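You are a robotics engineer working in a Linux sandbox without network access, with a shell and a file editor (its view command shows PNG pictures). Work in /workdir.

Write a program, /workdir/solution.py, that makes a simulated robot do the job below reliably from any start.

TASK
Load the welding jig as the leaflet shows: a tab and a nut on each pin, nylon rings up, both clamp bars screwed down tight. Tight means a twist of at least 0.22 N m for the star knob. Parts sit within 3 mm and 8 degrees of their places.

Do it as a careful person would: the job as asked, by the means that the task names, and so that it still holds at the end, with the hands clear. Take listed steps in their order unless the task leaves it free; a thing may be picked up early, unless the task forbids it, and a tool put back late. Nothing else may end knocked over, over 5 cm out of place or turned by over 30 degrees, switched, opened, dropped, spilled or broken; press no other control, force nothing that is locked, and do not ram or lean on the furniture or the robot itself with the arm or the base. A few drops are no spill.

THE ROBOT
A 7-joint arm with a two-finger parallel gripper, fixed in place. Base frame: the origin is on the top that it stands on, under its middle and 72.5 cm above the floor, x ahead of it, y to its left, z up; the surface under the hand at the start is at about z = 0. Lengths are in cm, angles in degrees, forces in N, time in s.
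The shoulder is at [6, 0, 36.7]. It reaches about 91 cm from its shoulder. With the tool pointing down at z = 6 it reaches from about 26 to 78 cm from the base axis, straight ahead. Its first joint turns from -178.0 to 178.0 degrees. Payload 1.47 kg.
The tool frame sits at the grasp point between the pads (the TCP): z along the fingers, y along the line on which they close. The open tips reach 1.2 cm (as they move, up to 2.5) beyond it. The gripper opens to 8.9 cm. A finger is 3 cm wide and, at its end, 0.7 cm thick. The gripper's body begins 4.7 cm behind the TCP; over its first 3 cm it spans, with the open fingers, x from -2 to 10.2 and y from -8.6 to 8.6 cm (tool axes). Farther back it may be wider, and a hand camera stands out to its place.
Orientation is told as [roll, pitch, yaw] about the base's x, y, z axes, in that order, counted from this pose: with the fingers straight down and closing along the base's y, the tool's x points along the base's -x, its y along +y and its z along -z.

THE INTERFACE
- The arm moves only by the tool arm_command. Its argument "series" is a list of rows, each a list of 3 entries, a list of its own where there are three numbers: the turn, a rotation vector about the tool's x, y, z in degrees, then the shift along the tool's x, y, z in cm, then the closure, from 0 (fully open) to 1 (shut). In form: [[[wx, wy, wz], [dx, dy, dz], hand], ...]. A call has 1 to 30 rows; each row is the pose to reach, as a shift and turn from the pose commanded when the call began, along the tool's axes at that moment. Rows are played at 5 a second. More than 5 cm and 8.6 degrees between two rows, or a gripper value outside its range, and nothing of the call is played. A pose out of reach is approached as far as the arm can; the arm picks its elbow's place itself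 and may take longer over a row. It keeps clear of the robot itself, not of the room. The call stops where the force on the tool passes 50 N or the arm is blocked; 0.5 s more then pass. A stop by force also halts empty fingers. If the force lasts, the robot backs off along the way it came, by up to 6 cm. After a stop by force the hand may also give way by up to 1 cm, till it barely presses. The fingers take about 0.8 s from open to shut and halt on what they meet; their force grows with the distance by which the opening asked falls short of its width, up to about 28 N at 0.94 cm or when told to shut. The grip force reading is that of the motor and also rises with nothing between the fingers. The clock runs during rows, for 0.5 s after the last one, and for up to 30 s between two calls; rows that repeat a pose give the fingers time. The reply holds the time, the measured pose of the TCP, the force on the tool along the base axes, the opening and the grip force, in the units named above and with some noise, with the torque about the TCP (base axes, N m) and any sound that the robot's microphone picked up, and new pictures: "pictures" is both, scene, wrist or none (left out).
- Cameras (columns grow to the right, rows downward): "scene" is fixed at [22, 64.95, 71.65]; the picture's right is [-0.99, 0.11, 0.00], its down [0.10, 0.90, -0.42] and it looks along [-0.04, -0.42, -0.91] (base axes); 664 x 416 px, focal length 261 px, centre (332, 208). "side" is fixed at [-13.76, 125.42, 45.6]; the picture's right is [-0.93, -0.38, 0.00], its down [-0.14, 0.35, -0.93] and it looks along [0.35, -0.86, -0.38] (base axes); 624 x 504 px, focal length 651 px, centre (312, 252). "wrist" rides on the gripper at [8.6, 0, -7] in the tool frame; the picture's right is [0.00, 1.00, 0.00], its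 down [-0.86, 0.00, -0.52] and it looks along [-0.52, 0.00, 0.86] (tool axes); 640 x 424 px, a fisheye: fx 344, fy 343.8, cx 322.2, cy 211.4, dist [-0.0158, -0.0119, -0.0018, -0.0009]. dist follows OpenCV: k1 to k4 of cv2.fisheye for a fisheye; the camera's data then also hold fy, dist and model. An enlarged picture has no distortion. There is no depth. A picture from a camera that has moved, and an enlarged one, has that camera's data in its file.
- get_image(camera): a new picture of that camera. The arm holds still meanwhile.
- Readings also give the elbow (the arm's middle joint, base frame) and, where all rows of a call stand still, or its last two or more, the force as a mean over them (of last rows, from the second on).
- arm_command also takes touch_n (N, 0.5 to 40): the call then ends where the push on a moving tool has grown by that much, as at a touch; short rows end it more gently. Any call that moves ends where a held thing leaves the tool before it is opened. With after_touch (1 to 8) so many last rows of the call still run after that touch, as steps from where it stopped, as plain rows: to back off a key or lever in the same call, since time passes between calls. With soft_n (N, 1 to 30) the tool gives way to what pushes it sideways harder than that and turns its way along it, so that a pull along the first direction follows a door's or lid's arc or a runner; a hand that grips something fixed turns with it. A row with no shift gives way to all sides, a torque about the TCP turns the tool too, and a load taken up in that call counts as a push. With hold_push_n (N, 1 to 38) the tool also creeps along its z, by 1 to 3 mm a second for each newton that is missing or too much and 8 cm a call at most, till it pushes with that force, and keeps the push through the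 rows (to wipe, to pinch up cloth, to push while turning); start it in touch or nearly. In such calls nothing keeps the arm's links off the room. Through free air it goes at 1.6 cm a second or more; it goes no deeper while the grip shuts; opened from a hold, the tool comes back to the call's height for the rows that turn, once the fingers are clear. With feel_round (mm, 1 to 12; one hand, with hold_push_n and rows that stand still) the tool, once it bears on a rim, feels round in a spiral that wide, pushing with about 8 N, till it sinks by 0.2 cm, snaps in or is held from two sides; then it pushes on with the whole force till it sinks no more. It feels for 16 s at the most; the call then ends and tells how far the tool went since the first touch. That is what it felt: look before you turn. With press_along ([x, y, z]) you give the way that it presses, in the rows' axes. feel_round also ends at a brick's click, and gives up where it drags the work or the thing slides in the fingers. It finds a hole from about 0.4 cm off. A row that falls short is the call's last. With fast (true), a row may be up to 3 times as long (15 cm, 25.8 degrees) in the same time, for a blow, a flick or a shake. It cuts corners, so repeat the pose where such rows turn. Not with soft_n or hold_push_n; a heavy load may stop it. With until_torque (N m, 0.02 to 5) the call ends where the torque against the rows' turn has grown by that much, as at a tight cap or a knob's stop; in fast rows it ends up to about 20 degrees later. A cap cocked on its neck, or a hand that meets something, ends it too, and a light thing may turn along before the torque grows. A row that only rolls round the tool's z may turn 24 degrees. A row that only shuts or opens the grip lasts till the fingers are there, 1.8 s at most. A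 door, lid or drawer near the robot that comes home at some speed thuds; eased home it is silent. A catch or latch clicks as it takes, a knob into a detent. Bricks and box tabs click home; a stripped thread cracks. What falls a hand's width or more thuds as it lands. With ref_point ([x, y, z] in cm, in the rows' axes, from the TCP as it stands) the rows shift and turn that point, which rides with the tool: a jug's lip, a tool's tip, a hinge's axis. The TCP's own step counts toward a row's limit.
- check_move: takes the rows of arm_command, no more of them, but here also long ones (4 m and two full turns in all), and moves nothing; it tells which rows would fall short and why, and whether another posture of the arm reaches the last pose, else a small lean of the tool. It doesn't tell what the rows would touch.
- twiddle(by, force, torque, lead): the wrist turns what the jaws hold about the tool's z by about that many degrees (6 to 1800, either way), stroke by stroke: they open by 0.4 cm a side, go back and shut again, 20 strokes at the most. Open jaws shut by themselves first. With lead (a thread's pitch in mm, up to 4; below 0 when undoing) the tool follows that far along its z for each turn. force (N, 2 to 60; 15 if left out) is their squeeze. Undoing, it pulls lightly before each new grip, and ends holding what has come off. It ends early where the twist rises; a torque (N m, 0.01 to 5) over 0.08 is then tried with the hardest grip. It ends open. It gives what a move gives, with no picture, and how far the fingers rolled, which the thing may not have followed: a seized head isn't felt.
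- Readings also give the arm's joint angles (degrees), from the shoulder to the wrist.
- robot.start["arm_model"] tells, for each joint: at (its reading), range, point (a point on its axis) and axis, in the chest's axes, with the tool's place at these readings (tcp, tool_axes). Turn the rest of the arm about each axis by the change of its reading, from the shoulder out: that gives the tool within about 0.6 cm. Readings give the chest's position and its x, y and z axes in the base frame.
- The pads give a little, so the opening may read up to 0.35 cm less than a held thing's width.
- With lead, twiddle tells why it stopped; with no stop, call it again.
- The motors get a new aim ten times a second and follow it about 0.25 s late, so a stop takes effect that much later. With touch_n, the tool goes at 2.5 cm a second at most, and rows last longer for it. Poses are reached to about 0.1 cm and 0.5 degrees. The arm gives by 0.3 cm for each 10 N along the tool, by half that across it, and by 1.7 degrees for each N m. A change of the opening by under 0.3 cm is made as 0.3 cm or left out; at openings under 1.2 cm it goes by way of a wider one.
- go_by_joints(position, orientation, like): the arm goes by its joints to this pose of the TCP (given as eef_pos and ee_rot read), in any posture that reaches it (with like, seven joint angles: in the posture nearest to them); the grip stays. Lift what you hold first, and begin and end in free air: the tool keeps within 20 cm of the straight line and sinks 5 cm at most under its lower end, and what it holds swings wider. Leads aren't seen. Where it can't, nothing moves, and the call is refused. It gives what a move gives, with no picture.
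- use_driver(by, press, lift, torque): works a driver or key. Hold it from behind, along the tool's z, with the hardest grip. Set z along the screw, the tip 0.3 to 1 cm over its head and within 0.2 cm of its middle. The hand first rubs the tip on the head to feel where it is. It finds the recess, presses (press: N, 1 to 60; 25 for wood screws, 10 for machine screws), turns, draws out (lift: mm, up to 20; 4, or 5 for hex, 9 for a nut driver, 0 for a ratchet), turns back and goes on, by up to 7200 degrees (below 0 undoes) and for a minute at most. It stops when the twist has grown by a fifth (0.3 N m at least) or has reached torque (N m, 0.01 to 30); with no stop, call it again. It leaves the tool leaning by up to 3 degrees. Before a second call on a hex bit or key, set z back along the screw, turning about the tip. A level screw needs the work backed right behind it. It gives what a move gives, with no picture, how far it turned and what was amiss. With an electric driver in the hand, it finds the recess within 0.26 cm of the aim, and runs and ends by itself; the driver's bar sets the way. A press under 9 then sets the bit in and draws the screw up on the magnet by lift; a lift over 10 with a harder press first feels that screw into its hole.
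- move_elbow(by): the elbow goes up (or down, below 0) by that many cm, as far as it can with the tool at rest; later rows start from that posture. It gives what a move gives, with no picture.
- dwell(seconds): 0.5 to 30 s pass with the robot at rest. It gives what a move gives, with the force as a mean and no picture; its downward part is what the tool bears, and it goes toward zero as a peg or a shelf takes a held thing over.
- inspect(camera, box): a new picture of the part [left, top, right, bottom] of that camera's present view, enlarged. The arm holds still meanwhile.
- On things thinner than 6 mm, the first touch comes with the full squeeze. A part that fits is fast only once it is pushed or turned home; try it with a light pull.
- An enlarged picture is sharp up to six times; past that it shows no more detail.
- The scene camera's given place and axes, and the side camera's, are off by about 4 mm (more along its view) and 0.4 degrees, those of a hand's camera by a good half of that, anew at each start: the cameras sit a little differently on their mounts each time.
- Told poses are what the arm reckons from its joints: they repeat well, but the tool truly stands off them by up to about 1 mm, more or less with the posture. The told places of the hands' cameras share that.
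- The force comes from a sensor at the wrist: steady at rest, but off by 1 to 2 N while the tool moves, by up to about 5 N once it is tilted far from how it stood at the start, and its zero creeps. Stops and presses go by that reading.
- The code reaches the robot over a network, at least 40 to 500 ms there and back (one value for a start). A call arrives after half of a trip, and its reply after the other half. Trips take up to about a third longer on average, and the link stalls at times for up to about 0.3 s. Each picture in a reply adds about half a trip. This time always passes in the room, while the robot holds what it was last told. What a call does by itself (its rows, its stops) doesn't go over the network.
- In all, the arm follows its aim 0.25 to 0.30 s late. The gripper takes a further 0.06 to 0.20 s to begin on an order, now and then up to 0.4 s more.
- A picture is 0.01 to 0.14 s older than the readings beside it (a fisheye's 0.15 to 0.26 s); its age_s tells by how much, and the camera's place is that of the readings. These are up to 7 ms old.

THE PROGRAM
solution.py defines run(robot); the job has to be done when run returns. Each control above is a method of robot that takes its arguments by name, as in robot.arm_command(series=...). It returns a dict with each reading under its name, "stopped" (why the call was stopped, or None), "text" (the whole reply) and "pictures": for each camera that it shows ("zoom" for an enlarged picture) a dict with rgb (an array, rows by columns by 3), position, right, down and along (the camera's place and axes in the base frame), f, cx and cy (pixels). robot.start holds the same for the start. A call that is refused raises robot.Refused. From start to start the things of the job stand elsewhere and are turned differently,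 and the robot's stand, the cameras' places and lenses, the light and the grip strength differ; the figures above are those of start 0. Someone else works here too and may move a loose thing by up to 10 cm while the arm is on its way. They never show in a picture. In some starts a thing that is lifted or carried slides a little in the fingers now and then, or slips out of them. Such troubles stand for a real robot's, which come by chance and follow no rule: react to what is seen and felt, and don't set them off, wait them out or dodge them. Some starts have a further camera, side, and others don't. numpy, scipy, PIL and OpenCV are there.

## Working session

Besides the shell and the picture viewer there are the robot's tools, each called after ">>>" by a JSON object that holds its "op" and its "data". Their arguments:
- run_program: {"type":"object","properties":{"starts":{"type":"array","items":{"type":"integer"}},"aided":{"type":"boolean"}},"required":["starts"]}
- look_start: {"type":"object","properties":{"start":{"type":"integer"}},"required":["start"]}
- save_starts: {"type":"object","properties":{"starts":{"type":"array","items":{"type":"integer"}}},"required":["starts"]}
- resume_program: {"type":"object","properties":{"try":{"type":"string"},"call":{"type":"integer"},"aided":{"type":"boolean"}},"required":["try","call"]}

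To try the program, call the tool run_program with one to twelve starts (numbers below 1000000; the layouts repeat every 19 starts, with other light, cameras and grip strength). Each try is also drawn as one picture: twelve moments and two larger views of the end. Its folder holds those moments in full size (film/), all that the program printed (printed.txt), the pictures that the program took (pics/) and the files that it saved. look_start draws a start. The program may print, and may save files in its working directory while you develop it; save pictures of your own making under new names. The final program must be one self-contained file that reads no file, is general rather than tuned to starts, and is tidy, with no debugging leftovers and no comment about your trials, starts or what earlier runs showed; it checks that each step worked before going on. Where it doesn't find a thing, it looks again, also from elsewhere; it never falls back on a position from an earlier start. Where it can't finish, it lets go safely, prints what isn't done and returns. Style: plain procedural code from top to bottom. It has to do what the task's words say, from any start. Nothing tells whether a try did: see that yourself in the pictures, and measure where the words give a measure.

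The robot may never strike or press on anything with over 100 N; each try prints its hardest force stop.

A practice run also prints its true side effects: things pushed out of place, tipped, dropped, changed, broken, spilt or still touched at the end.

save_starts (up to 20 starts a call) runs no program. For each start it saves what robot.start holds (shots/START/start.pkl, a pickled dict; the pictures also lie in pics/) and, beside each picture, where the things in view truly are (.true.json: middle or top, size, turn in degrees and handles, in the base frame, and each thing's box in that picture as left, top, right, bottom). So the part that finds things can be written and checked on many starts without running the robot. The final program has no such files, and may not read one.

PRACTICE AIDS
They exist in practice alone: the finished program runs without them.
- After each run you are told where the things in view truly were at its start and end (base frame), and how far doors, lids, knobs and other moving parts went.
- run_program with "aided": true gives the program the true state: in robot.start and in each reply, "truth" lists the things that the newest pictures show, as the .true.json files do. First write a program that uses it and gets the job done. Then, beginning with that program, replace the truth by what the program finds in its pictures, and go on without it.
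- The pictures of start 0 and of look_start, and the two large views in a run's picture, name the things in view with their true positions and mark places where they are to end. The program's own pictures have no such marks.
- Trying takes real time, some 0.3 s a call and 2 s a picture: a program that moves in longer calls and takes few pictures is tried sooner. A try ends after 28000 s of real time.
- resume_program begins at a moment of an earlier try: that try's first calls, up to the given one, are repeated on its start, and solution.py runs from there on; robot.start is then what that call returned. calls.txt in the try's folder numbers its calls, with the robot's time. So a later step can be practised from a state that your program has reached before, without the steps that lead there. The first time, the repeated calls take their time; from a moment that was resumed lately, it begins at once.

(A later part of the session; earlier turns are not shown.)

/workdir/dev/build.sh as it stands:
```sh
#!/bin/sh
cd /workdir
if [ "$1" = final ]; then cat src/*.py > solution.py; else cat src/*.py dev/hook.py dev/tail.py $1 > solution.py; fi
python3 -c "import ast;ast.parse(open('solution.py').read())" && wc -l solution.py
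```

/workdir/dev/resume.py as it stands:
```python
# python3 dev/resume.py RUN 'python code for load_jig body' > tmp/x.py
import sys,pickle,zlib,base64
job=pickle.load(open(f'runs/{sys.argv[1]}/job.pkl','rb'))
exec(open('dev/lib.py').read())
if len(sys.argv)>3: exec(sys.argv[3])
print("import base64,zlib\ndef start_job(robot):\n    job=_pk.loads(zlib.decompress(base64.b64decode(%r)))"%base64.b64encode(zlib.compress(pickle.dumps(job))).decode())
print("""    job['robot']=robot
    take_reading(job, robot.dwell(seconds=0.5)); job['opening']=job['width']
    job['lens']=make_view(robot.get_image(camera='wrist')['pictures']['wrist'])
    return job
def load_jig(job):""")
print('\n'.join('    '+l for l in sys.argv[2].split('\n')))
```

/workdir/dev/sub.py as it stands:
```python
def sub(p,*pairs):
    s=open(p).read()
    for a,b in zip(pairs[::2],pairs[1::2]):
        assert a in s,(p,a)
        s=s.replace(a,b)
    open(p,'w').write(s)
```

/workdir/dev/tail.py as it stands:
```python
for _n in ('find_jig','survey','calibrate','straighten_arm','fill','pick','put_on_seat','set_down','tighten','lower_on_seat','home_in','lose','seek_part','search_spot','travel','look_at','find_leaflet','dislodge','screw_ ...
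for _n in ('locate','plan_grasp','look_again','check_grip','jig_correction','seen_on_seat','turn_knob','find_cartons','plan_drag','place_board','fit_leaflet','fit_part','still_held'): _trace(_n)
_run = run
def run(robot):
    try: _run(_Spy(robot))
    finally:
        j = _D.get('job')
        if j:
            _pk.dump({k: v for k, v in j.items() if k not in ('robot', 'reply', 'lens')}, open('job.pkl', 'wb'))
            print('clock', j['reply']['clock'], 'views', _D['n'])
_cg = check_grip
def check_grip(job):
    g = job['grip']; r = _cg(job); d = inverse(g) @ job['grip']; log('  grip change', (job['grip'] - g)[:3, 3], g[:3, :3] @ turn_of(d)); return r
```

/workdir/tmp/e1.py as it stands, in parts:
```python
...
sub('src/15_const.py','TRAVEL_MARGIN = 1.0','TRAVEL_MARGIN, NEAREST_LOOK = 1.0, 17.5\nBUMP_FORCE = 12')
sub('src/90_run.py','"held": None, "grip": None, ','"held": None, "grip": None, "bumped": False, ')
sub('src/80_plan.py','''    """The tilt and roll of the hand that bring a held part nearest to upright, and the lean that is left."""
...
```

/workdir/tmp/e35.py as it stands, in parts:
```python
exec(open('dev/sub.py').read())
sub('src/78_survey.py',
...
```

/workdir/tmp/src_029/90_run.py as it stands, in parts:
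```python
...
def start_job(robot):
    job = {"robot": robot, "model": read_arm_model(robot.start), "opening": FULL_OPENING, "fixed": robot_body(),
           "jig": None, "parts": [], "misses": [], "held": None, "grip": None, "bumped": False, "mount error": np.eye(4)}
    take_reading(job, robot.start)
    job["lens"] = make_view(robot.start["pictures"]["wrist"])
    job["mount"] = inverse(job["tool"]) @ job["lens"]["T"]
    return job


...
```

```bash
cd /workdir; python3 - <<'E'
exec(open('dev/sub.py').read())
sub('src/90_run.py','''"bumped": False, "mount error": np.eye(4)}''','''"bumped": False, "mount error": np.eye(4),
           "search until": np.inf}''')
E
dev/build.sh final; diff tmp/final_031.py solution.py; cp solution.py tmp/final_032.py
```

```text
1813 solution.py
27c27
< RISER_TOP, BOARD_TOP = 2.0, 0.8
---
> RISER_TOP, BOARD_TOP, BOARD_SPAN = 2.0, 0.8, 14.0
46a47
> SEARCH_SECONDS = 3600
1090a1092,1104
> def on_one_board(first, second):
>     """True if two tabs lie as near to each other and as parallel as they do on their board."""
>     return norm((first - second)[:2, 3]) < BOARD_SPAN and abs(first[:3, 0] @ second[:3, 0]) > np.cos(np.radians(15))
> 
> 
> def drop_stray_tabs(job):
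>     """Once tabs are seen side by side, forget what was taken for a tab elsewhere."""
>     tabs = [part for part in job["parts"] if part["kind"] == "tab"]
>     group = max(([other for other in tabs if on_one_board(tab["T"], other["T"])] for tab in tabs), key=len, default=[])
>     if len(group) > 1:
>         job["parts"] = group + [part for part in job["parts"] if part["kind"] != "tab"]
> 
> 
1097a1112
>                 drop_stray_tabs(job)
1178a1194,1195
>         if job["reply"]["clock"] > job["search until"]:
>             return
1226c1243
<     if len(tabs) < 3:
---
>     if len(tabs) < 3 or not all(on_one_board(tabs[0], T) for T in tabs):
1684a1702
>     job["search until"] = job["reply"]["clock"] + SEARCH_SECONDS
1759c1777,1778
<            "jig": None, "parts": [], "misses": [], "held": None, "grip": None, "bumped": False, "mount error": np.eye(4)}
---
>            "jig": None, "parts": [], "misses": [], "held": None, "grip": None, "bumped": False, "mount error": np.eye(4),
>            "search until": np.inf}
```

>>> {"op": "run_program", "data": {"starts": [57,67,68,69,70,71,72,73,74,75,76], "aided": false}}

```text
start 57: the program ran to its end; ended at 906 s after 387 calls; force stops 0; side effects: none; picture: runs/032_start57/film.png
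truly, at the start (base frame, cm): strap tab middle [12.2, 75.1, 2.3], turned 17.0 degrees; nylon insert nut middle [22.5, -3.3, 0.6], turned -80.0 degrees; strap tab middle [21.1, 77.5, 2.3], turned 12.0 degrees; nylon insert nut middle [31.1, 9.6, 0.6], turned 166.0 degrees; strap tab middle [14.3, 67.4, 2.3], turned 14.0 degrees; nylon insert nut middle [34.2, 49.8, 0.6], turned 24.0 degrees; strap tab middle [23.2, 69.8, 2.3], turned 18.0 degrees; nylon insert nut middle [11.3, 29.7, 0.6], turned -108.0 degrees; clamp bar middle [11.3, 47.1, 0.7], turned -163.0 degrees; clamp bar middle [19.8, 18.7, 0.7], turned 160.0 degrees; star knob middle [31.4, 18.2, 1.4], turned 40.0 degrees; star knob middle [34.5, 30.6, 1.4], turned -124.0 degrees; parts board middle [17.7, 72.5, 1.0], turned -75.0 degrees
truly, at the end (base frame, cm): strap tab middle [24.5, 39.5, 3.1], turned 0.0 degrees; nylon insert nut middle [24.5, 31.5, 4.0], turned -30.0 degrees; strap tab middle [24.5, 31.5, 3.1], turned 0.0 degrees; nylon insert nut middle [24.5, 39.5, 4.0], turned -150.0 degrees; strap tab middle [24.5, 48.5, 3.1], turned 0.0 degrees; nylon insert nut middle [24.5, 56.4, 4.0], turned 29.0 degrees; strap tab middle [24.5, 56.4, 3.1], turned 0.0 degrees; nylon insert nut middle [24.5, 48.5, 4.0], turned -90.0 degrees; clamp bar middle [26.6, 52.6, 4.1], turned -90.0 degrees; clamp bar middle [26.6, 35.5, 4.1], turned -90.0 degrees; star knob middle [26.6, 35.5, 6.1], turned 41.0 degrees; star knob middle [26.6, 52.5, 6.1], turned -133.0 degrees; leaflet middle [52.3, 40.9, 13.3], turned -101.0 degrees; parts board middle [17.7, 72.5, 1.0], turned -75.0 degrees
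The jig is loaded and both knobs are tight.

start 67: the program ran to its end; ended at 1064 s after 433 calls; force stops 0; side effects: none; picture: runs/032_start67/film.png
truly, at the start (base frame, cm): strap tab middle [21.9, 54.2, 2.3], turned -26.0 degrees; nylon insert nut middle [35.4, 11.0, 0.6], turned 120.0 degrees; strap tab middle [30.0, 49.8, 2.3], turned -31.0 degrees; nylon insert nut middle [15.4, -19.0, 0.6], turned 137.0 degrees; strap tab middle [18.1, 47.1, 2.3], turned -29.0 degrees; nylon insert nut middle [39.3, 10.3, 0.6], turned 178.0 degrees; strap tab middle [26.2, 42.8, 2.3], turned -25.0 degrees; nylon insert nut middle [33.8, 17.2, 0.6], turned -163.0 degrees; clamp bar middle [28.2, -32.5, 0.7], turned 82.0 degrees; clamp bar middle [38.5, -3.0, 0.7], turned -91.0 degrees; star knob middle [32.2, -17.2, 1.4], turned 178.0 degrees; star knob middle [40.9, -14.5, 1.4], turned -148.0 degrees; leaflet middle [55.0, 15.2, 13.3], turned -83.0 degrees; carton of flap discs middle [58.5, 56.0, 6.0], turned -87.0 degrees; parts board middle [24.0, 48.5, 1.0], turned -118.0 degrees
truly, at the end (base frame, cm): strap tab middle [24.5, 1.5, 3.1], turned 180.0 degrees; nylon insert nut middle [24.5, 18.5, 4.0], turned -91.0 degrees; strap tab middle [24.5, 9.4, 3.1], turned 0.0 degrees; nylon insert nut middle [24.5, 1.5, 4.0], turned -151.0 degrees; strap tab middle [24.5, 18.5, 3.1], turned 180.0 degrees; nylon insert nut middle [24.5, 9.5, 4.0], turned 150.0 degrees; strap tab middle [24.5, 26.5, 3.1], turned 0.0 degrees; nylon insert nut middle [24.6, 26.5, 4.0], turned -150.0 degrees; clamp bar middle [26.6, 5.5, 4.1], turned 90.0 degrees; clamp bar middle [26.5, 22.5, 4.1], turned -90.0 degrees; star knob middle [26.6, 5.5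, 6.1], turned -162.0 degrees; star knob middle [26.6, 22.5, 6.1], turned -97.0 degrees; leaflet middle [55.0, 15.2, 13.3], turned -83.0 degrees
The jig is loaded and both knobs are tight.

start 68: the program ran to its end; ended at 1126 s after 498 calls; force stops 1, the hardest at 50 N; side effects: none; picture: runs/032_start68/film.png
truly, at the start (base frame, cm): strap tab middle [74.9, -29.2, 2.3], turned -90.0 degrees; nylon insert nut middle [1.1, -26.4, 0.6], turned 94.0 degrees; strap tab middle [74.5, -38.3, 2.3], turned -95.0 degrees; nylon insert nut middle [17.2, -17.0, 0.6], turned -99.0 degrees; strap tab middle [66.9, -28.9, 2.3], turned -93.0 degrees; nylon insert nut middle [37.7, -5.0, 0.6], turned 152.0 degrees; strap tab middle [66.5, -38.1, 2.3], turned -89.0 degrees; nylon insert nut middle [4.6, -24.0, 0.6], turned 179.0 degrees; clamp bar middle [27.7, -28.2, 0.7], turned -12.0 degrees; clamp bar middle [6.4, -34.6, 0.7], turned 105.0 degrees; star knob middle [-9.1, -14.8, 1.4], turned -180.0 degrees; star knob middle [11.6, -17.4, 1.4], turned 49.0 degrees; leaflet middle [38.8, -46.4, 13.3], turned 172.0 degrees; carton of torch cups middle [-3.0, -53.5, 4.5], turned 176.0 degrees
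truly, at the end (base frame, cm): strap tab middle [34.5, -19.5, 3.1], turned -90.0 degrees; nylon insert nut middle [26.5, -19.5, 4.0], turned 121.0 degrees; strap tab middle [26.5, -19.5, 3.1], turned -90.0 degrees; nylon insert nut middle [43.5, -19.6, 4.0], turned -59.0 degrees; strap tab middle [51.4, -19.5, 3.1], turned -90.0 degrees; nylon insert nut middle [51.5, -19.6, 4.0], turned 120.0 degrees; strap tab middle [43.5, -19.6, 3.1], turned -90.0 degrees; nylon insert nut middle [34.5, -19.5, 4.0], turned -119.0 degrees; clamp bar middle [30.6, -21.6, 4.1], turned 0.0 degrees; clamp bar middle [47.4, -21.5, 4.1], turned -179.0 degrees; star knob middle [30.5, -21.6, 6.1], turned -147.0 degrees; star knob middle [47.5, -21.6, 6.1], turned 53.0 degrees; leaflet middle [38.8, -46.4, 13.3], turned 172.0 degrees
The jig is loaded and both knobs are tight.

start 69: the program ran to its end; ended at 3842 s after 1239 calls; force stops 0; side effects: none; picture: runs/032_start69/film.png
truly, at the start (base frame, cm): strap tab middle [65.0, 46.2, 2.3], turned -27.0 degrees; nylon insert nut middle [35.2, 20.4, 0.6], turned -33.0 degrees; strap tab middle [73.1, 41.8, 2.3], turned -32.0 degrees; nylon insert nut middle [36.7, -15.4, 0.6], turned 14.0 degrees; strap tab middle [61.2, 39.2, 2.3], turned -30.0 degrees; nylon insert nut middle [40.6, -17.5, 0.6], turned -82.0 degrees; strap tab middle [69.2, 34.8, 2.3], turned -26.0 degrees; nylon insert nut middle [32.4, 6.8, 0.6], turned 123.0 degrees; clamp bar middle [18.8, -5.8, 0.7], turned -82.0 degrees; clamp bar middle [26.9, 1.1, 0.7], turned 136.0 degrees; star knob middle [58.8, 11.8, 1.4], turned 36.0 degrees; star knob middle [35.7, 0.0, 1.4], turned 175.0 degrees; leaflet middle [70.3, 1.7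, 13.3], turned -141.0 degrees; carton of torch cups middle [42.8, -32.9, 4.5], turned -139.0 degrees
truly, at the end (base frame, cm): 
Not done: the tab at 12.5 cm along the jig isn't in place.

start 70: the program ran to its end; ended at 958 s after 348 calls; force stops 0; side effects: none; picture: runs/032_start70/film.png
truly, at the start (base frame, cm): strap tab middle [59.7, 47.5, 2.3], turned -22.0 degrees; nylon insert nut middle [38.3, -5.4, 0.6], turned -43.0 degrees; strap tab middle [68.2, 43.8, 2.3], turned -27.0 degrees; nylon insert nut middle [38.6, 23.4, 0.6], turned -47.0 degrees; strap tab middle [56.5, 40.1, 2.3], turned -25.0 degrees; nylon insert nut middle [44.6, -5.0, 0.6], turned 153.0 degrees; strap tab middle [65.0, 36.4, 2.3], turned -21.0 degrees; nylon insert nut middle [17.7, -21.5, 0.6], turned 41.0 degrees; clamp bar middle [21.2, -1.3, 0.7], turned -159.0 degrees; clamp bar middle [56.3, 6.2, 0.7], turned -133.0 degrees; star knob middle [31.8, -5.3, 1.4], turned 129.0 degrees; star knob middle [34.6, -23.7, 1.4], turned 146.0 degrees; parts board middle [62.4, 41.9, 1.0], turned -114.0 degrees; leaflet middle [67.3, -5.4, 13.3], turned -137.0 degrees
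truly, at the end (base frame, cm): strap tab middle [45.2, 10.7, 3.1], turned -45.0 degrees; nylon insert nut middle [45.3, 10.6, 4.0], turned -15.0 degrees; strap tab middle [39.6, 5.0, 3.1], turned -45.0 degrees; nylon insert nut middle [57.3, 22.6, 4.0], turned -74.0 degrees; strap tab middle [51.7, 17.0, 3.1], turned -45.0 degrees; nylon insert nut middle [51.7, 17.0, 4.0], turned 165.0 degrees; strap tab middle [57.3, 22.6, 3.1], turned -45.0 degrees; nylon insert nut middle [39.6, 4.9, 4.0], turned 105.0 degrees; clamp bar middle [43.9, 6.3, 4.1], turned -135.0 degrees; clamp bar middle [55.8, 18.4, 4.1], turned -136.0 degrees; star knob middle [55.9, 18.4, 6.1], turned 134.0 degrees; star knob middle [43.9, 6.3, 6.1], turned 138.0 degrees; leaflet middle [67.3, -5.4, 13.3], turned -137.0 degrees; parts board middle [62.4, 41.9, 1.0], turned -114.0 degrees
The jig is loaded and both knobs are tight.

start 71: the program ran to its end; ended at 988 s after 409 calls; force stops 0; side effects: none; picture: runs/032_start71/film.png
truly, at the start (base frame, cm): strap tab middle [5.4, 23.8, 2.3], turned 89.0 degrees; nylon insert nut middle [71.6, 19.0, 0.6], turned -4.0 degrees; strap tab middle [5.9, 33.0, 2.3], turned 84.0 degrees; nylon insert nut middle [29.6, 13.9, 0.6], turned 108.0 degrees; strap tab middle [13.4, 23.4, 2.3], turned 86.0 degrees; nylon insert nut middle [41.5, 35.7, 0.6], turned -39.0 degrees; strap tab middle [13.9, 32.6, 2.3], turned 90.0 degrees; nylon insert nut middle [80.3, 28.1, 0.6], turned -38.0 degrees; clamp bar middle [60.7, 30.9, 0.7], turned 4.0 degrees; clamp bar middle [74.5, 11.9, 0.7], turned -148.0 degrees; star knob middle [47.8, 35.9, 1.4], turned -19.0 degrees; star knob middle [54.2, 36.2, 1.4], turned 49.0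 degrees
truly, at the end (base frame, cm): strap tab middle [40.5, 24.5, 3.1], turned 90.0 degrees; nylon insert nut middle [40.5, 24.5, 4.0], turned 0.0 degrees; strap tab middle [48.5, 24.5, 3.1], turned 90.0 degrees; nylon insert nut middle [23.5, 24.5, 4.0], turned 120.0 degrees; strap tab middle [23.5, 24.5, 3.1], turned 90.0 degrees; nylon insert nut middle [31.5, 24.5, 4.0], turned 0.0 degrees; strap tab middle [31.5, 24.5, 3.1], turned 90.0 degrees; nylon insert nut middle [48.5, 24.5, 4.0], turned -60.0 degrees; clamp bar middle [27.5, 26.5, 4.1], turned 0.0 degrees; clamp bar middle [44.5, 26.5, 4.1], turned -180.0 degrees; star knob middle [27.5, 26.6, 6.1], turned -27.0 degrees; star knob middle [44.5, 26.6, 6.1], turned 11.0 degrees; leaflet middle [36.4, 54.8, 13.3], turned -9.0 degrees; parts board middle [9.7, 28.2, 1.0], turned -3.0 degrees
The jig is loaded and both knobs are tight.

start 72: the program ran to its end; ended at 939 s after 402 calls; force stops 0; side effects: none; picture: runs/032_start72/film.png
truly, at the start (base frame, cm): strap tab middle [13.5, 78.0, 2.3], turned -33.0 degrees; nylon insert nut middle [29.0, 13.9, 0.6], turned -160.0 degrees; strap tab middle [21.0, 72.6, 2.3], turned -38.0 degrees; nylon insert nut middle [35.8, 16.1, 0.6], turned 112.0 degrees; strap tab middle [8.8, 71.4, 2.3], turned -36.0 degrees; nylon insert nut middle [39.7, 44.7, 0.6], turned 142.0 degrees; strap tab middle [16.3, 66.1, 2.3], turned -32.0 degrees; nylon insert nut middle [33.7, 23.0, 0.6], turned 52.0 degrees; clamp bar middle [4.9, 35.6, 0.7], turned -149.0 degrees; clamp bar middle [38.8, 0.9, 0.7], turned -4.0 degrees; star knob middle [31.8, 7.3, 1.4], turned -143.0 degrees; star knob middle [19.6, 4.6, 1.4], turned 51.0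 degrees
truly, at the end (base frame, cm): strap tab middle [24.4, 26.5, 3.1], turned 0.0 degrees; nylon insert nut middle [24.5, 26.6, 4.0], turned -151.0 degrees; strap tab middle [24.5, 43.5, 3.1], turned 0.0 degrees; nylon insert nut middle [24.5, 34.5, 4.0], turned 150.0 degrees; strap tab middle [24.5, 34.5, 3.1], turned 180.0 degrees; nylon insert nut middle [24.5, 51.5, 4.0], turned 149.0 degrees; strap tab middle [24.5, 51.5, 3.1], turned 0.0 degrees; nylon insert nut middle [24.5, 43.5, 4.0], turned 90.0 degrees; clamp bar middle [26.6, 47.6, 4.1], turned -90.0 degrees; clamp bar middle [26.5, 30.6, 4.1], turned 90.0 degrees; star knob middle [26.6, 47.5, 6.1], turned -117.0 degrees; star knob middle [26.6, 30.5, 6.1], turned 59.0 degrees; leaflet middle [53.2, 38.8, 13.3], turned -89.0 degrees
The jig is loaded and both knobs are tight.

start 73: the program ran to its end; ended at 1156 s after 508 calls; force stops 0; side effects: none; picture: runs/032_start73/film.png
truly, at the start (base frame, cm): strap tab middle [72.5, 47.4, 2.3], turned -70.0 degrees; nylon insert nut middle [48.8, 31.9, 0.6], turned -147.0 degrees; strap tab middle [75.3, 38.6, 2.3], turned -75.0 degrees; nylon insert nut middle [55.7, 3.2, 0.6], turned 180.0 degrees; strap tab middle [64.9, 45.0, 2.3], turned -73.0 degrees; nylon insert nut middle [29.8, 9.5, 0.6], turned -159.0 degrees; strap tab middle [67.7, 36.2, 2.3], turned -69.0 degrees; nylon insert nut middle [43.8, -2.9, 0.6], turned 72.0 degrees; clamp bar middle [36.4, 28.9, 0.7], turned 10.0 degrees; clamp bar middle [39.5, -20.9, 0.7], turned 34.0 degrees; star knob middle [23.9, 0.6, 1.4], turned 173.0 degrees; star knob middle [45.2, -12.0, 1.4], turned -26.0 degrees
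truly, at the end (base frame, cm): strap tab middle [43.1, 8.5, 3.1], turned -45.0 degrees; nylon insert nut middle [60.8, 26.2, 4.0], turned -136.0 degrees; strap tab middle [48.8, 14.2, 3.1], turned -44.0 degrees; nylon insert nut middle [55.1, 20.5, 4.0], turned -135.0 degrees; strap tab middle [55.2, 20.5, 3.1], turned -45.0 degrees; nylon insert nut middle [43.2, 8.5, 4.0], turned 164.0 degrees; strap tab middle [60.8, 26.2, 3.1], turned -45.0 degrees; nylon insert nut middle [48.8, 14.1, 4.0], turned 105.0 degrees; clamp bar middle [59.4, 21.9, 4.1], turned 45.0 degrees; clamp bar middle [47.3, 9.9, 4.1], turned 45.0 degrees; star knob middle [47.4, 9.9, 6.1], turned 119.0 degrees; star knob middle [59.4, 21.9, 6.1], turned -5.0 degrees; leaflet middle [74.5, -1.1, 13.3], turned -145.0 degrees; parts board middle [70.1, 41.8, 1.0], turned -162.0 degrees
The jig is loaded and both knobs are tight.

start 74: the program ran to its end; ended at 926 s after 445 calls; force stops 0; side effects: none; picture: runs/032_start74/film.png
truly, at the start (base frame, cm): strap tab middle [75.8, -12.1, 2.3], turned -81.0 degrees; nylon insert nut middle [13.2, -27.6, 0.6], turned -171.0 degrees; strap tab middle [76.9, -21.2, 2.3], turned -86.0 degrees; nylon insert nut middle [7.6, -19.4, 0.6], turned -15.0 degrees; strap tab middle [67.8, -13.0, 2.3], turned -84.0 degrees; nylon insert nut middle [6.1, -36.5, 0.6], turned 89.0 degrees; strap tab middle [69.0, -22.2, 2.3], turned -80.0 degrees; nylon insert nut middle [52.2, -29.3, 0.6], turned 84.0 degrees; clamp bar middle [29.7, -29.7, 0.7], turned -178.0 degrees; clamp bar middle [16.4, -37.2, 0.7], turned 134.0 degrees; star knob middle [38.7, -7.5, 1.4], turned -114.0 degrees; star knob middle [17.3, -19.7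, 1.4], turned 34.0 degrees
truly, at the end (base frame, cm): strap tab middle [39.5, -19.5, 3.1], turned -90.0 degrees; nylon insert nut middle [48.5, -19.6, 4.0], turned -120.0 degrees; strap tab middle [31.5, -19.6, 3.1], turned -90.0 degrees; nylon insert nut middle [39.5, -19.6, 4.0], turned 60.0 degrees; strap tab middle [48.5, -19.5, 3.1], turned -90.0 degrees; nylon insert nut middle [31.5, -19.6, 4.0], turned 120.0 degrees; strap tab middle [56.5, -19.5, 3.1], turned -90.0 degrees; nylon insert nut middle [56.5, -19.5, 4.0], turned 121.0 degrees; clamp bar middle [52.6, -21.6, 4.1], turned -180.0 degrees; clamp bar middle [35.6, -21.5, 4.1], turned 180.0 degrees; star knob middle [52.5, -21.6, 6.1], turned -152.0 degrees; star knob middle [35.5, -21.6, 6.1], turned 18.0 degrees; leaflet middle [44.4, -45.2, 13.3], turned 178.0 degrees; parts board middle [72.4, -17.1, 1.0], turned -173.0 degrees
The jig is loaded and both knobs are tight.

start 75: the program ran to its end; ended at 1024 s after 450 calls; force stops 0; side effects: none; picture: runs/032_start75/film.png
truly, at the start (base frame, cm): strap tab middle [63.5, 52.7, 2.3], turned -59.0 degrees; nylon insert nut middle [30.6, 18.0, 0.6], turned 57.0 degrees; strap tab middle [68.0, 44.7, 2.3], turned -64.0 degrees; nylon insert nut middle [27.1, 2.5, 0.6], turned 79.0 degrees; strap tab middle [56.5, 48.9, 2.3], turned -62.0 degrees; nylon insert nut middle [37.2, -2.5, 0.6], turned 169.0 degrees; strap tab middle [61.0, 40.8, 2.3], turned -58.0 degrees; nylon insert nut middle [15.7, -6.6, 0.6], turned 35.0 degrees; clamp bar middle [28.4, -7.4, 0.7], turned -111.0 degrees; clamp bar middle [28.1, -22.7, 0.7], turned 75.0 degrees; star knob middle [19.7, -1.1, 1.4], turned 89.0 degrees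; star knob middle [42.5, -15.6, 1.4], turned -13.0 degrees; leaflet middle [63.8, 2.2, 13.3], turned -143.0 degrees; carton of torch cups middle [39.3, -36.4, 4.5], turned -139.0 degrees
truly, at the end (base frame, cm): strap tab middle [36.1, 8.5, 3.1], turned -45.0 degrees; nylon insert nut middle [53.8, 26.1, 4.0], turned 46.0 degrees; strap tab middle [41.7, 14.1, 3.1], turned -45.0 degrees; nylon insert nut middle [41.7, 14.1, 4.0], turned 105.0 degrees; strap tab middle [48.1, 20.6, 3.1], turned -45.0 degrees; nylon insert nut middle [48.1, 20.5, 4.0], turned -135.0 degrees; strap tab middle [53.7, 26.2, 3.1], turned -45.0 degrees; nylon insert nut middle [36.1, 8.5, 4.0], turned 105.0 degrees; clamp bar middle [52.4, 22.0, 4.1], turned -135.0 degrees; clamp bar middle [40.3, 9.8, 4.1], turned -135.0 degrees; star knob middle [40.3, 9.9, 6.1], turned 78.0 degrees; star knob middle [52.4, 21.9, 6.1], turned 19.0 degrees; leaflet middle [63.8, 2.2, 13.3], turned -143.0 degrees
The jig is loaded and both knobs are tight.

start 76: the program ran to its end; ended at 1100 s after 457 calls; force stops 0; side effects: none; picture: runs/032_start76/film.png
truly, at the start (base frame, cm): strap tab middle [12.2, 75.1, 2.3], turned 17.0 degrees; nylon insert nut middle [22.5, -3.3, 0.6], turned -80.0 degrees; strap tab middle [21.1, 77.5, 2.3], turned 12.0 degrees; nylon insert nut middle [31.1, 9.6, 0.6], turned 166.0 degrees; strap tab middle [14.3, 67.4, 2.3], turned 14.0 degrees; nylon insert nut middle [34.2, 49.8, 0.6], turned 24.0 degrees; strap tab middle [23.2, 69.8, 2.3], turned 18.0 degrees; nylon insert nut middle [11.3, 29.7, 0.6], turned -108.0 degrees; clamp bar middle [11.3, 47.1, 0.7], turned -163.0 degrees; clamp bar middle [19.8, 18.7, 0.7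], turned 160.0 degrees; star knob middle [31.4, 18.2, 1.4], turned 40.0 degrees; star knob middle [34.5, 30.6, 1.4], turned -124.0 degrees; leaflet middle [52.3, 40.9, 13.3], turned -101.0 degrees; carton of torch cups middle [58.5, 2.0, 4.5], turned -94.0 degrees
truly, at the end (base frame, cm): strap tab middle [24.5, 31.5, 3.1], turned 0.0 degrees; nylon insert nut middle [24.5, 31.5, 4.0], turned -30.0 degrees; strap tab middle [24.5, 39.5, 3.1], turned 0.0 degrees; nylon insert nut middle [24.5, 39.5, 4.0], turned -150.0 degrees; strap tab middle [24.6, 48.5, 3.1], turned 0.0 degrees; nylon insert nut middle [24.6, 56.5, 4.0], turned 30.0 degrees; strap tab middle [24.6, 56.5, 3.1], turned 0.0 degrees; nylon insert nut middle [24.5, 48.6, 4.0], turned -90.0 degrees; clamp bar middle [26.6, 52.6, 4.1], turned -90.0 degrees; clamp bar middle [26.6, 35.5, 4.1], turned -90.0 degrees; star knob middle [26.6, 35.5, 6.1], turned 41.0 degrees; star knob middle [26.6, 52.5, 6.1], turned -137.0 degrees; leaflet middle [52.3, 40.9, 13.3], turned -101.0 degrees; parts board middle [17.7, 72.5, 1.0], turned -75.0 degrees
The jig is loaded and both knobs are tight.
```

```bash
cd /workdir; cat > dev/strip.py <<'E'
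import glob,os,sys,cv2,numpy as np
run,a,b=sys.argv[1],int(sys.argv[2]),int(sys.argv[3]); S=int(sys.argv[4]) if len(sys.argv)>4 else 280
num=lambda f:int(os.path.basename(f).split('_')[0])
sel=[f for f in sorted(glob.glob(f'runs/{run}/pics/*.png'),key=num) if a<=num(f)<=b][:28]
ims=[]
for f in sel:
    im=cv2.imread(f); k=min(S/im.shape[0],S/im.shape[1]); im=cv2.resize(im,None,fx=k,fy=k,interpolation=cv2.INTER_AREA)
    c=np.zeros((S,S,3),np.uint8); c[:im.shape[0],:im.shape[1]]=im[:S,:S]
    cv2.putText(c,os.path.basename(f)[:-4],(5,20),0,0.6,(0,255,255),2); ims.append(c)
while len(ims)%7: ims.append(ims[0]*0)
cv2.imwrite('tmp/strip.png',np.vstack([np.hstack(ims[i:i+7]) for i in range(0,len(ims),7)]))
E
python3 dev/strip.py 032_start69 45 260 260;  awk 'NR>=40 && NR<=200' runs/032_start69/calls.txt | awk '{printf "%s:%d:%s ", $1,$2,substr($4,1,3)}' | fold -w 220
```

```text
40:60:che 41:63:arm 42:65:go_ 43:67:go_ 44:69:go_ 45:70:go_ 46:71:che 47:76:arm 48:76:ins 49:78:arm 50:79:arm 51:82:arm 52:84:arm 53:87:arm 54:87:che 55:90:arm 56:90:ins 57:91:ins 58:93:arm 59:94:arm 60:95:arm 61:101:arm
 62:102:arm 63:104:arm 64:104:ins 65:105:ins 66:105:che 67:108:arm 68:108:ins 69:110:arm 70:112:arm 71:115:arm 72:117:arm 73:119:arm 74:120:che 75:124:arm 76:124:ins 77:125:ins 78:127:arm 79:128:arm 80:129:arm 81:135:arm
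 82:136:arm 83:138:arm 84:138:ins 85:139:ins 86:140:che 87:143:arm 88:144:ins 89:145:arm 90:147:arm 91:150:arm 92:152:arm 93:155:arm 94:155:che 95:161:arm 96:161:ins 97:162:ins 98:163:arm 99:165:arm 100:166:arm 101:172:a
rm 102:173:arm 103:175:arm 104:175:ins 105:176:ins 106:183:che 107:188:arm 108:189:ins 109:197:arm 110:199:arm 111:202:arm 112:204:arm 113:205:arm 114:207:arm 115:209:arm 116:209:che 117:212:arm 118:213:ins 119:213:che 1
20:216:arm 121:217:ins 122:217:che 123:222:arm 124:222:ins 125:237:che 126:240:arm 127:241:ins 128:241:che 129:244:arm 130:244:ins 131:245:che 132:250:arm 133:250:ins 134:261:che 135:264:arm 136:264:ins 137:265:che 138:2
69:arm 139:269:ins 140:270:che 141:274:arm 142:274:ins 143:286:che 144:289:arm 145:289:ins 146:290:che 147:294:arm 148:294:ins 149:295:che 150:299:arm 151:300:ins 152:313:che 153:316:arm 154:316:ins 155:316:che 156:320:a
rm 157:320:ins 158:320:che 159:325:arm 160:325:ins 161:338:che 162:341:arm 163:341:ins 164:342:che 165:346:arm 166:348:go_ 167:350:go_ 168:352:go_ 169:354:go_ 170:354:che 171:358:arm 172:358:ins 173:358:che 174:363:arm 1
75:364:ins 176:389:che 177:393:arm 178:393:ins 179:394:che 180:398:arm 181:398:ins 182:399:che 183:404:arm 184:406:arm 185:406:ins 186:417:che 187:421:arm 188:421:ins 189:422:che 190:426:arm 191:429:go_ 192:431:go_ 193:4
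32:go_ 194:433:che 195:436:arm 196:437:ins 197:437:che 198:442:arm 199:443:ins 200:456:che 
```

View /workdir/tmp/strip.png

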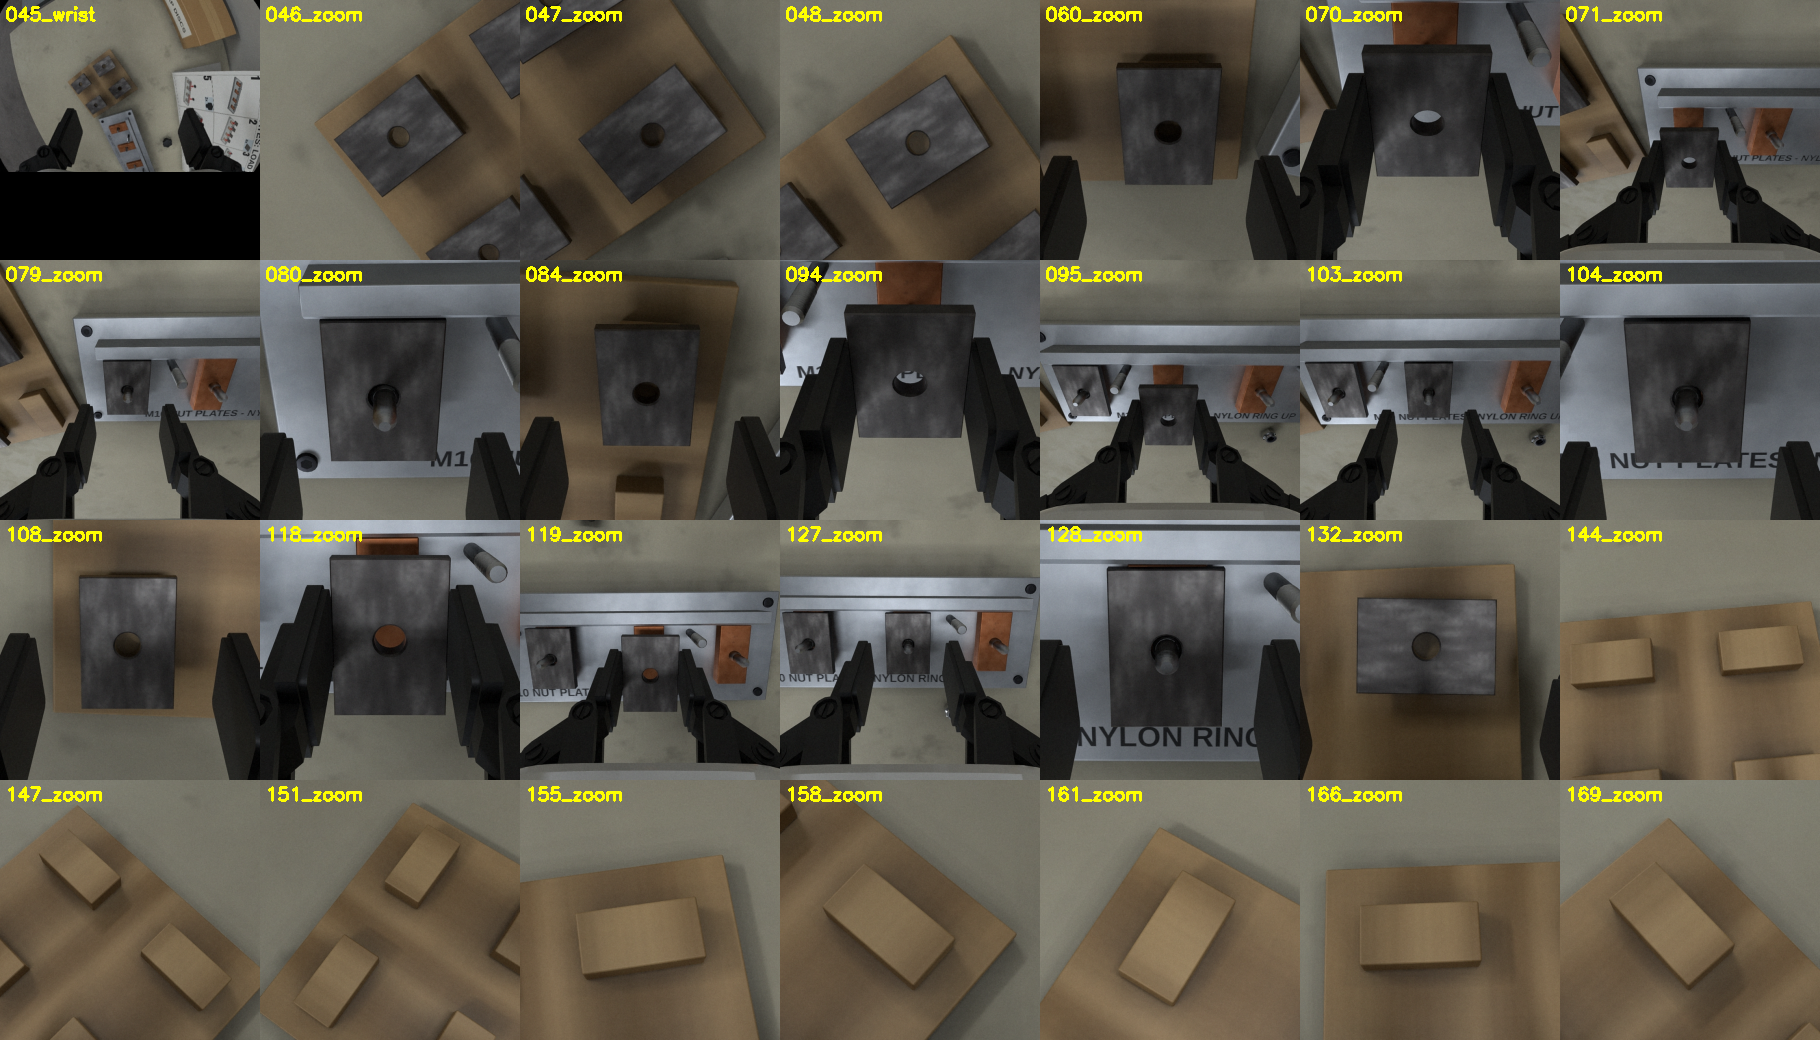

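View /workdir/runs/032_start69/film.png

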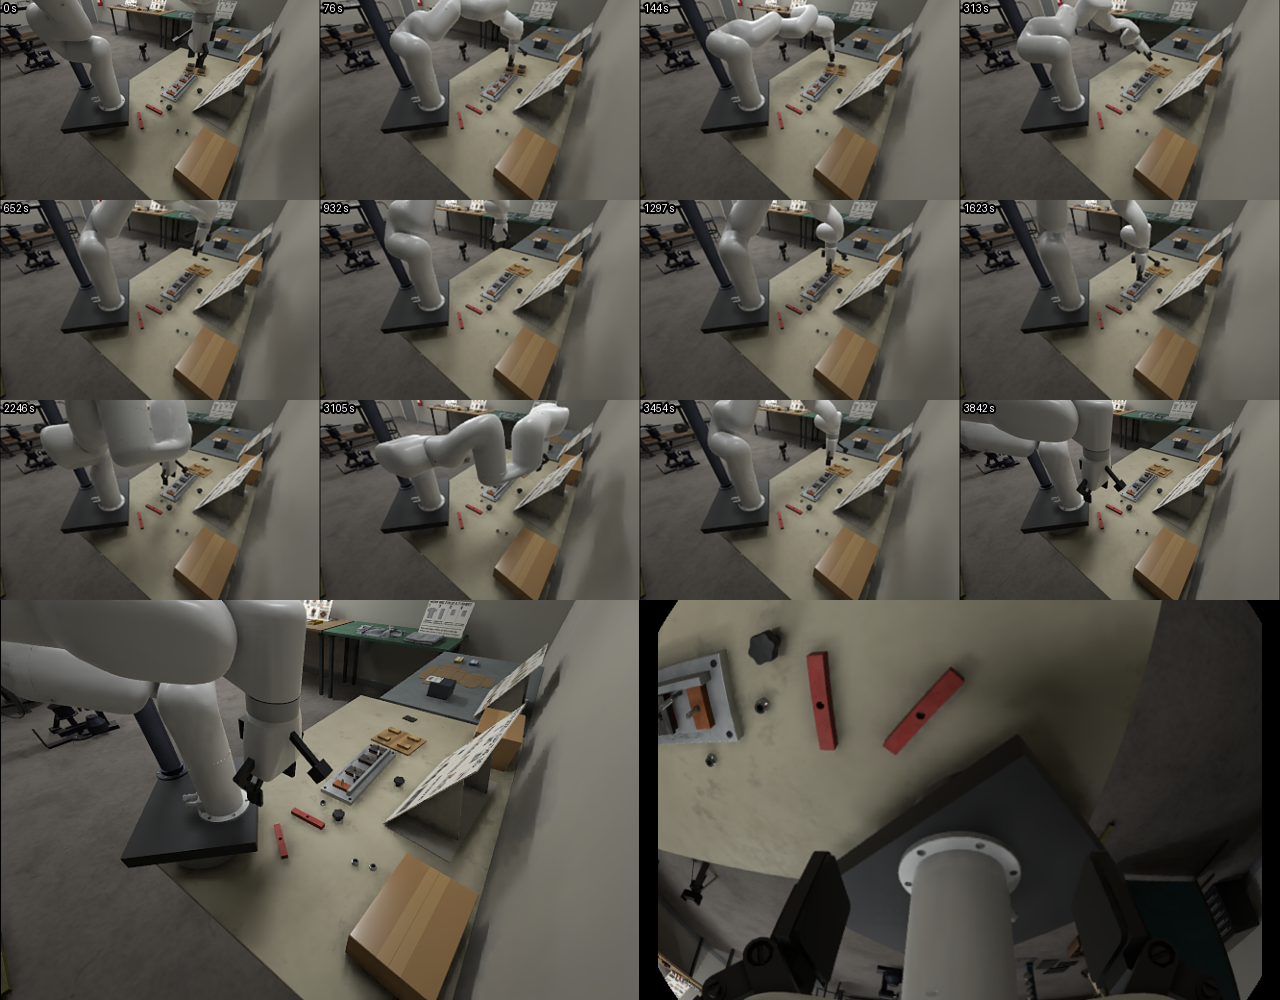

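```bash
cd /workdir; ls runs/032_start69/film; cat runs/032_start69/pics/000_scene.json; python3 - <<'E'
import cv2,glob,numpy as np
fs=sorted(glob.glob('runs/032_start69/film/*.png'))
ims=[cv2.imread(fs[i]) for i in (0,2,3,4,11)]
print(ims[0].shape)
h,w=ims[0].shape[:2]
cv2.imwrite('tmp/strip.png',np.hstack([cv2.resize(im[int(.15*h):int(.55*h),int(.5*w):int(.85*w)],None,fx=1.7,fy=1.7,interpolation=cv2.INTER_CUBIC) for im in ims]))
E
```

```text
00_0s.png
01_76s.png
02_144s.png
03_313s.png
04_652s.png
05_932s.png
06_1297s.png
07_1623s.png
08_2246s.png
09_3105s.png
10_3454s.png
11_3842s.png
{"position": [22.01, -49.91, 55.67], "right": [0.987, -0.1608, 0.0], "down": [-0.1089, -0.6682, -0.736], "along": [0.1183, 0.7264, -0.677], "f": 269.3, "cx": 332.0, "cy": 208.0, "age_s": 0.11}(400, 640, 3)
```

View /workdir/tmp/strip.png

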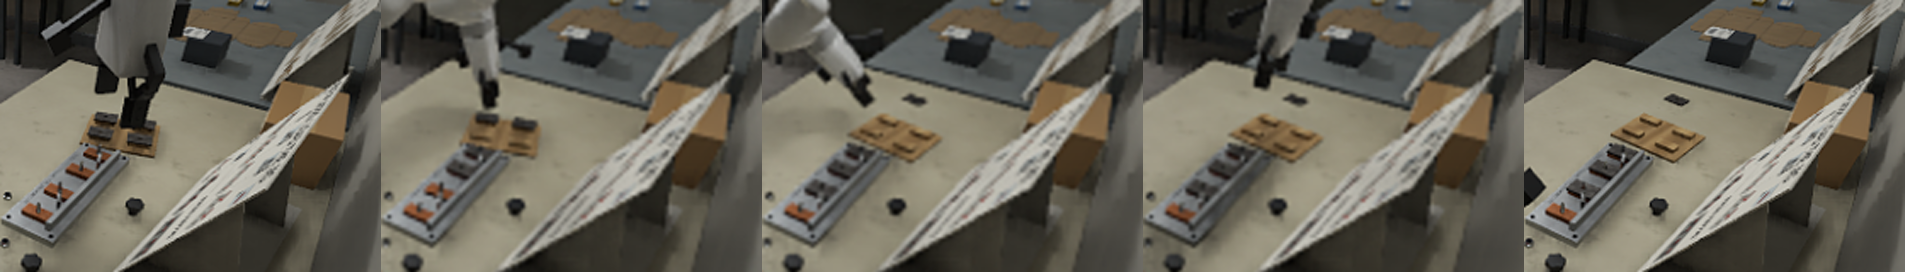

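```bash
cd /workdir; python3 - <<'E'
import numpy as np
p=np.array([22.01,-49.91,55.67]); r=np.array([0.987,-0.1608,0]); d=np.array([-0.1089,-0.6682,-0.736]); a=np.array([0.1183,0.7264,-0.677]); f=269.3*640/664
for (u,v),z in (((410,118.5),0.5),((399,141),1)):
    ray=a+r*(u-320)/f+d*(v-200)/f; q=p+ray*(z-p[2])/ray[2]; print(q.round(1),np.hypot(q[0]-6,q[1]).round(1))
E
grep -n "plan_grasp <tab \[7[23]" runs/*/log.txt | grep -v None | sed -E 's/\[[-0-9. ]+\| az [-0-9.]+ lean [0-9.]+\] => /=> /' | awk -F'spread' '{print $1}' | sed -E 's/runs.//; s/log.txt:[0-9]+: +- plan_grasp//' | awk '{k=$1; if(!(k in s)){s[k]=1; print}}' | cut -c1-230 | tail -14
```

```text
[83.2 59.   0.5] 97.2
[69.6 39.   1. ] 74.6
015_start12/ <tab [72.78 42.03 2.30 | az 148.3 lean 0.0]> => {tool: [72.72 41.94 4.29 | az 58.3 lean 30.0], cost: 71.52, width: 5.80, grip: [-0.90 0.00 1.78 | az -90.0 lean 30.0], square: True, 
015_start16/ <tab [72.70 38.32 2.10 | az 104.9 lean 23.5]> => {tool: [72.65 38.40 4.00 | az 15.9 lean 20.2], cost: 61.78, width: 5.80, grip: [-0.62 -0.00 1.80 | az -90.0 lean 3.3], square: True, 
015_start6/ <tab [72.24 18.66 2.30 | az 149.9 lean 0.0]> => {tool: [72.24 18.66 4.09 | az 149.9 lean 0.0], cost: 9.19, width: 4.00, grip: [0.00 0.00 1.79 | az 0.0 lean 0.0], square: True, 
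016_start12/ <tab [73.13 41.93 2.30 | az 148.8 lean 0.0]> => {tool: [73.07 41.84 4.29 | az 58.8 lean 30.0], cost: 73.12, width: 5.80, grip: [-0.90 0.00 1.78 | az -90.0 lean 30.0], square: True, 
016_start16/ <tab [72.69 47.69 2.30 | az 109.8 lean 0.0]> => {tool: [72.59 47.66 4.29 | az 19.8 lean 30.0], cost: 68.77, width: 5.80, grip: [-0.90 -0.00 1.78 | az -90.0 lean 30.0], square: True, 
016_start6/ <tab [72.19 18.65 2.30 | az 149.9 lean 0.0]> => {tool: [72.19 18.65 4.09 | az -30.1 lean 0.0], cost: 3.83, width: 4.00, grip: [0.00 0.00 1.79 | az 180.0 lean 0.0], square: True, 
017_start12/ <tab [73.12 41.93 2.30 | az 148.7 lean 0.0]> => {tool: [73.07 41.84 4.29 | az 58.7 lean 30.0], cost: 72.48, width: 5.80, grip: [-0.90 0.00 1.78 | az -90.0 lean 30.0], square: True, 
018_start25/ <tab [72.08 18.74 2.30 | az 149.7 lean 0.0]> => {tool: [72.08 18.74 4.09 | az -30.3 lean 0.0], cost: 3.87, width: 4.00, grip: [0.00 0.00 1.79 | az -180.0 lean 0.0], square: True, 
018_start31/ <tab [73.17 42.07 2.30 | az 148.0 lean 0.0]> => {tool: [73.11 41.98 4.29 | az 58.0 lean 30.0], cost: 73.33, width: 5.80, grip: [-0.90 0.00 1.78 | az -90.0 lean 30.0], square: True, 
020_start25/ <tab [72.18 18.63 2.30 | az 149.7 lean 0.0]> => {tool: [72.18 18.63 4.09 | az -30.3 lean 0.0], cost: 2.76, width: 4.00, grip: [0.00 0.00 1.79 | az -180.0 lean 0.0], square: True, 
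025_start50/ <tab [73.21 41.67 2.30 | az 148.4 lean 0.0]> => {tool: [73.16 41.58 4.29 | az 58.4 lean 30.0], cost: 72.98, width: 5.80, grip: [-0.90 0.00 1.78 | az -90.0 lean 30.0], square: True, 
025_start54/ <tab [72.50 47.42 2.30 | az 109.7 lean 0.0]> => {tool: [72.40 47.38 4.29 | az 19.7 lean 30.0], cost: 68.76, width: 5.80, grip: [-0.90 -0.00 1.78 | az -90.0 lean 30.0], square: True, 
028_start31/ <tab [73.16 42.07 2.30 | az 148.0 lean 0.0]> => {tool: [73.10 41.98 4.29 | az 58.0 lean 30.0], cost: 73.37, width: 5.80, grip: [-0.90 0.00 1.78 | az -90.0 lean 30.0], square: True, 
```

```bash
cd /workdir; python3 dev/resume.py 028_start31 "job['opening']=job['width']
print(_p(job['tool']), job['width'])
photograph(job, apply(job['tool'],(0,0,2)), 5)
set_opening(job, 0)
print('shut', job['reply']['stopped'], job['width'], job['reply']['ft_force'], job['reply']['torque'], job['reply']['gripper_force'])
photograph(job, apply(job['tool'],(0,0,2)), 5)
back = -job['tool'][:3,2]/max(0.75,-job['tool'][2,2])
for i in range(4):
    follow(job, [pose(back*1.0) @ job['commanded']], 0.5, touch_n=12)
    print(i, _p(job['tool']), job['reply']['stopped'], job['width'], job['reply']['ft_force'])
    photograph(job, apply(job['tool'],(0,0,2)), 5)" > tmp/x.py; dev/build.sh tmp/x.py
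```

```text
1908 solution.py
```

>>> {"op": "resume_program", "data": {"try": "032_start69", "call": 111, "aided": true}}

```text
start 69: the program ran to its end; ended at 218 s after 14 calls; force stops 0; side effects: wj tab1 is still touched; picture: runs/033_start69/film.png
truly, at the start (base frame, cm): strap tab middle [65.0, 46.2, 2.3], turned -27.0 degrees; nylon insert nut middle [35.2, 20.4, 0.6], turned -33.0 degrees; strap tab middle [73.1, 41.8, 2.3], turned -32.0 degrees; nylon insert nut middle [36.7, -15.4, 0.6], turned 14.0 degrees; strap tab middle [61.2, 39.2, 2.3], turned -30.0 degrees; nylon insert nut middle [40.6, -17.5, 0.6], turned -82.0 degrees; strap tab middle [69.2, 34.8, 2.3], turned -26.0 degrees; nylon insert nut middle [32.4, 6.8, 0.6], turned 123.0 degrees; clamp bar middle [18.8, -5.8, 0.7], turned -82.0 degrees; clamp bar middle [26.9, 1.1, 0.7], turned 136.0 degrees; star knob middle [58.8, 11.8, 1.4], turned 36.0 degrees; star knob middle [35.7, 0.0, 1.4], turned 175.0 degrees; leaflet middle [70.3, 1.7, 13.3], turned -141.0 degrees; carton of torch cups middle [42.8, -32.9, 4.5], turned -139.0 degrees
truly, at the end (base frame, cm): strap tab middle [45.2, 17.7, 3.1], turned -45.0 degrees; nylon insert nut middle [35.2, 20.4, 0.6], turned -33.0 degrees; strap tab middle [71.9, 39.8, 14.3], turned -32.0 degrees; nylon insert nut middle [36.7, -15.4, 0.6], turned 14.0 degrees; strap tab middle [57.3, 29.7, 3.1], turned -45.0 degrees; nylon insert nut middle [40.6, -17.5, 0.6], turned -82.0 degrees; strap tab middle [51.6, 24.1, 3.1], turned -45.0 degrees; nylon insert nut middle [32.4, 6.8, 0.6], turned 123.0 degrees; clamp bar middle [18.8, -5.8, 0.7], turned -82.0 degrees; clamp bar middle [26.9, 1.1, 0.7], turned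 136.0 degrees; star knob middle [58.8, 11.8, 1.4], turned 36.0 degrees; star knob middle [35.7, 0.0, 1.4], turned 175.0 degrees; parts board middle [67.1, 40.5, 1.0], turned -119.0 degrees; carton of flap discs middle [102.2, 26.5, 6.0], turned -132.0 degrees; leaflet middle [70.3, 1.7, 13.3], turned -141.0 degrees
[73.06 41.55 4.31 | az 57.9 lean 29.9] 7.35
shut None 5.81 [0.0, -0.3, 0.5] [0.02, 0.04, 0.0] 27.8
0 [72.73 41.06 5.28 | az 58.0 lean 29.8] None 5.81 [0.1, -0.4, -1.0]
1 [72.47 40.59 6.30 | az 57.9 lean 29.8] None 5.81 [-0.2, -0.7, -1.1]
2 [72.18 40.05 7.27 | az 57.9 lean 29.8] None 5.81 [-0.1, -0.3, -1.0]
3 [71.83 39.64 8.28 | az 57.9 lean 29.9] None 5.81 [0.2, -0.5, -0.7]
The jig is loaded and both knobs are tight.
clock 217.6 views 6
```

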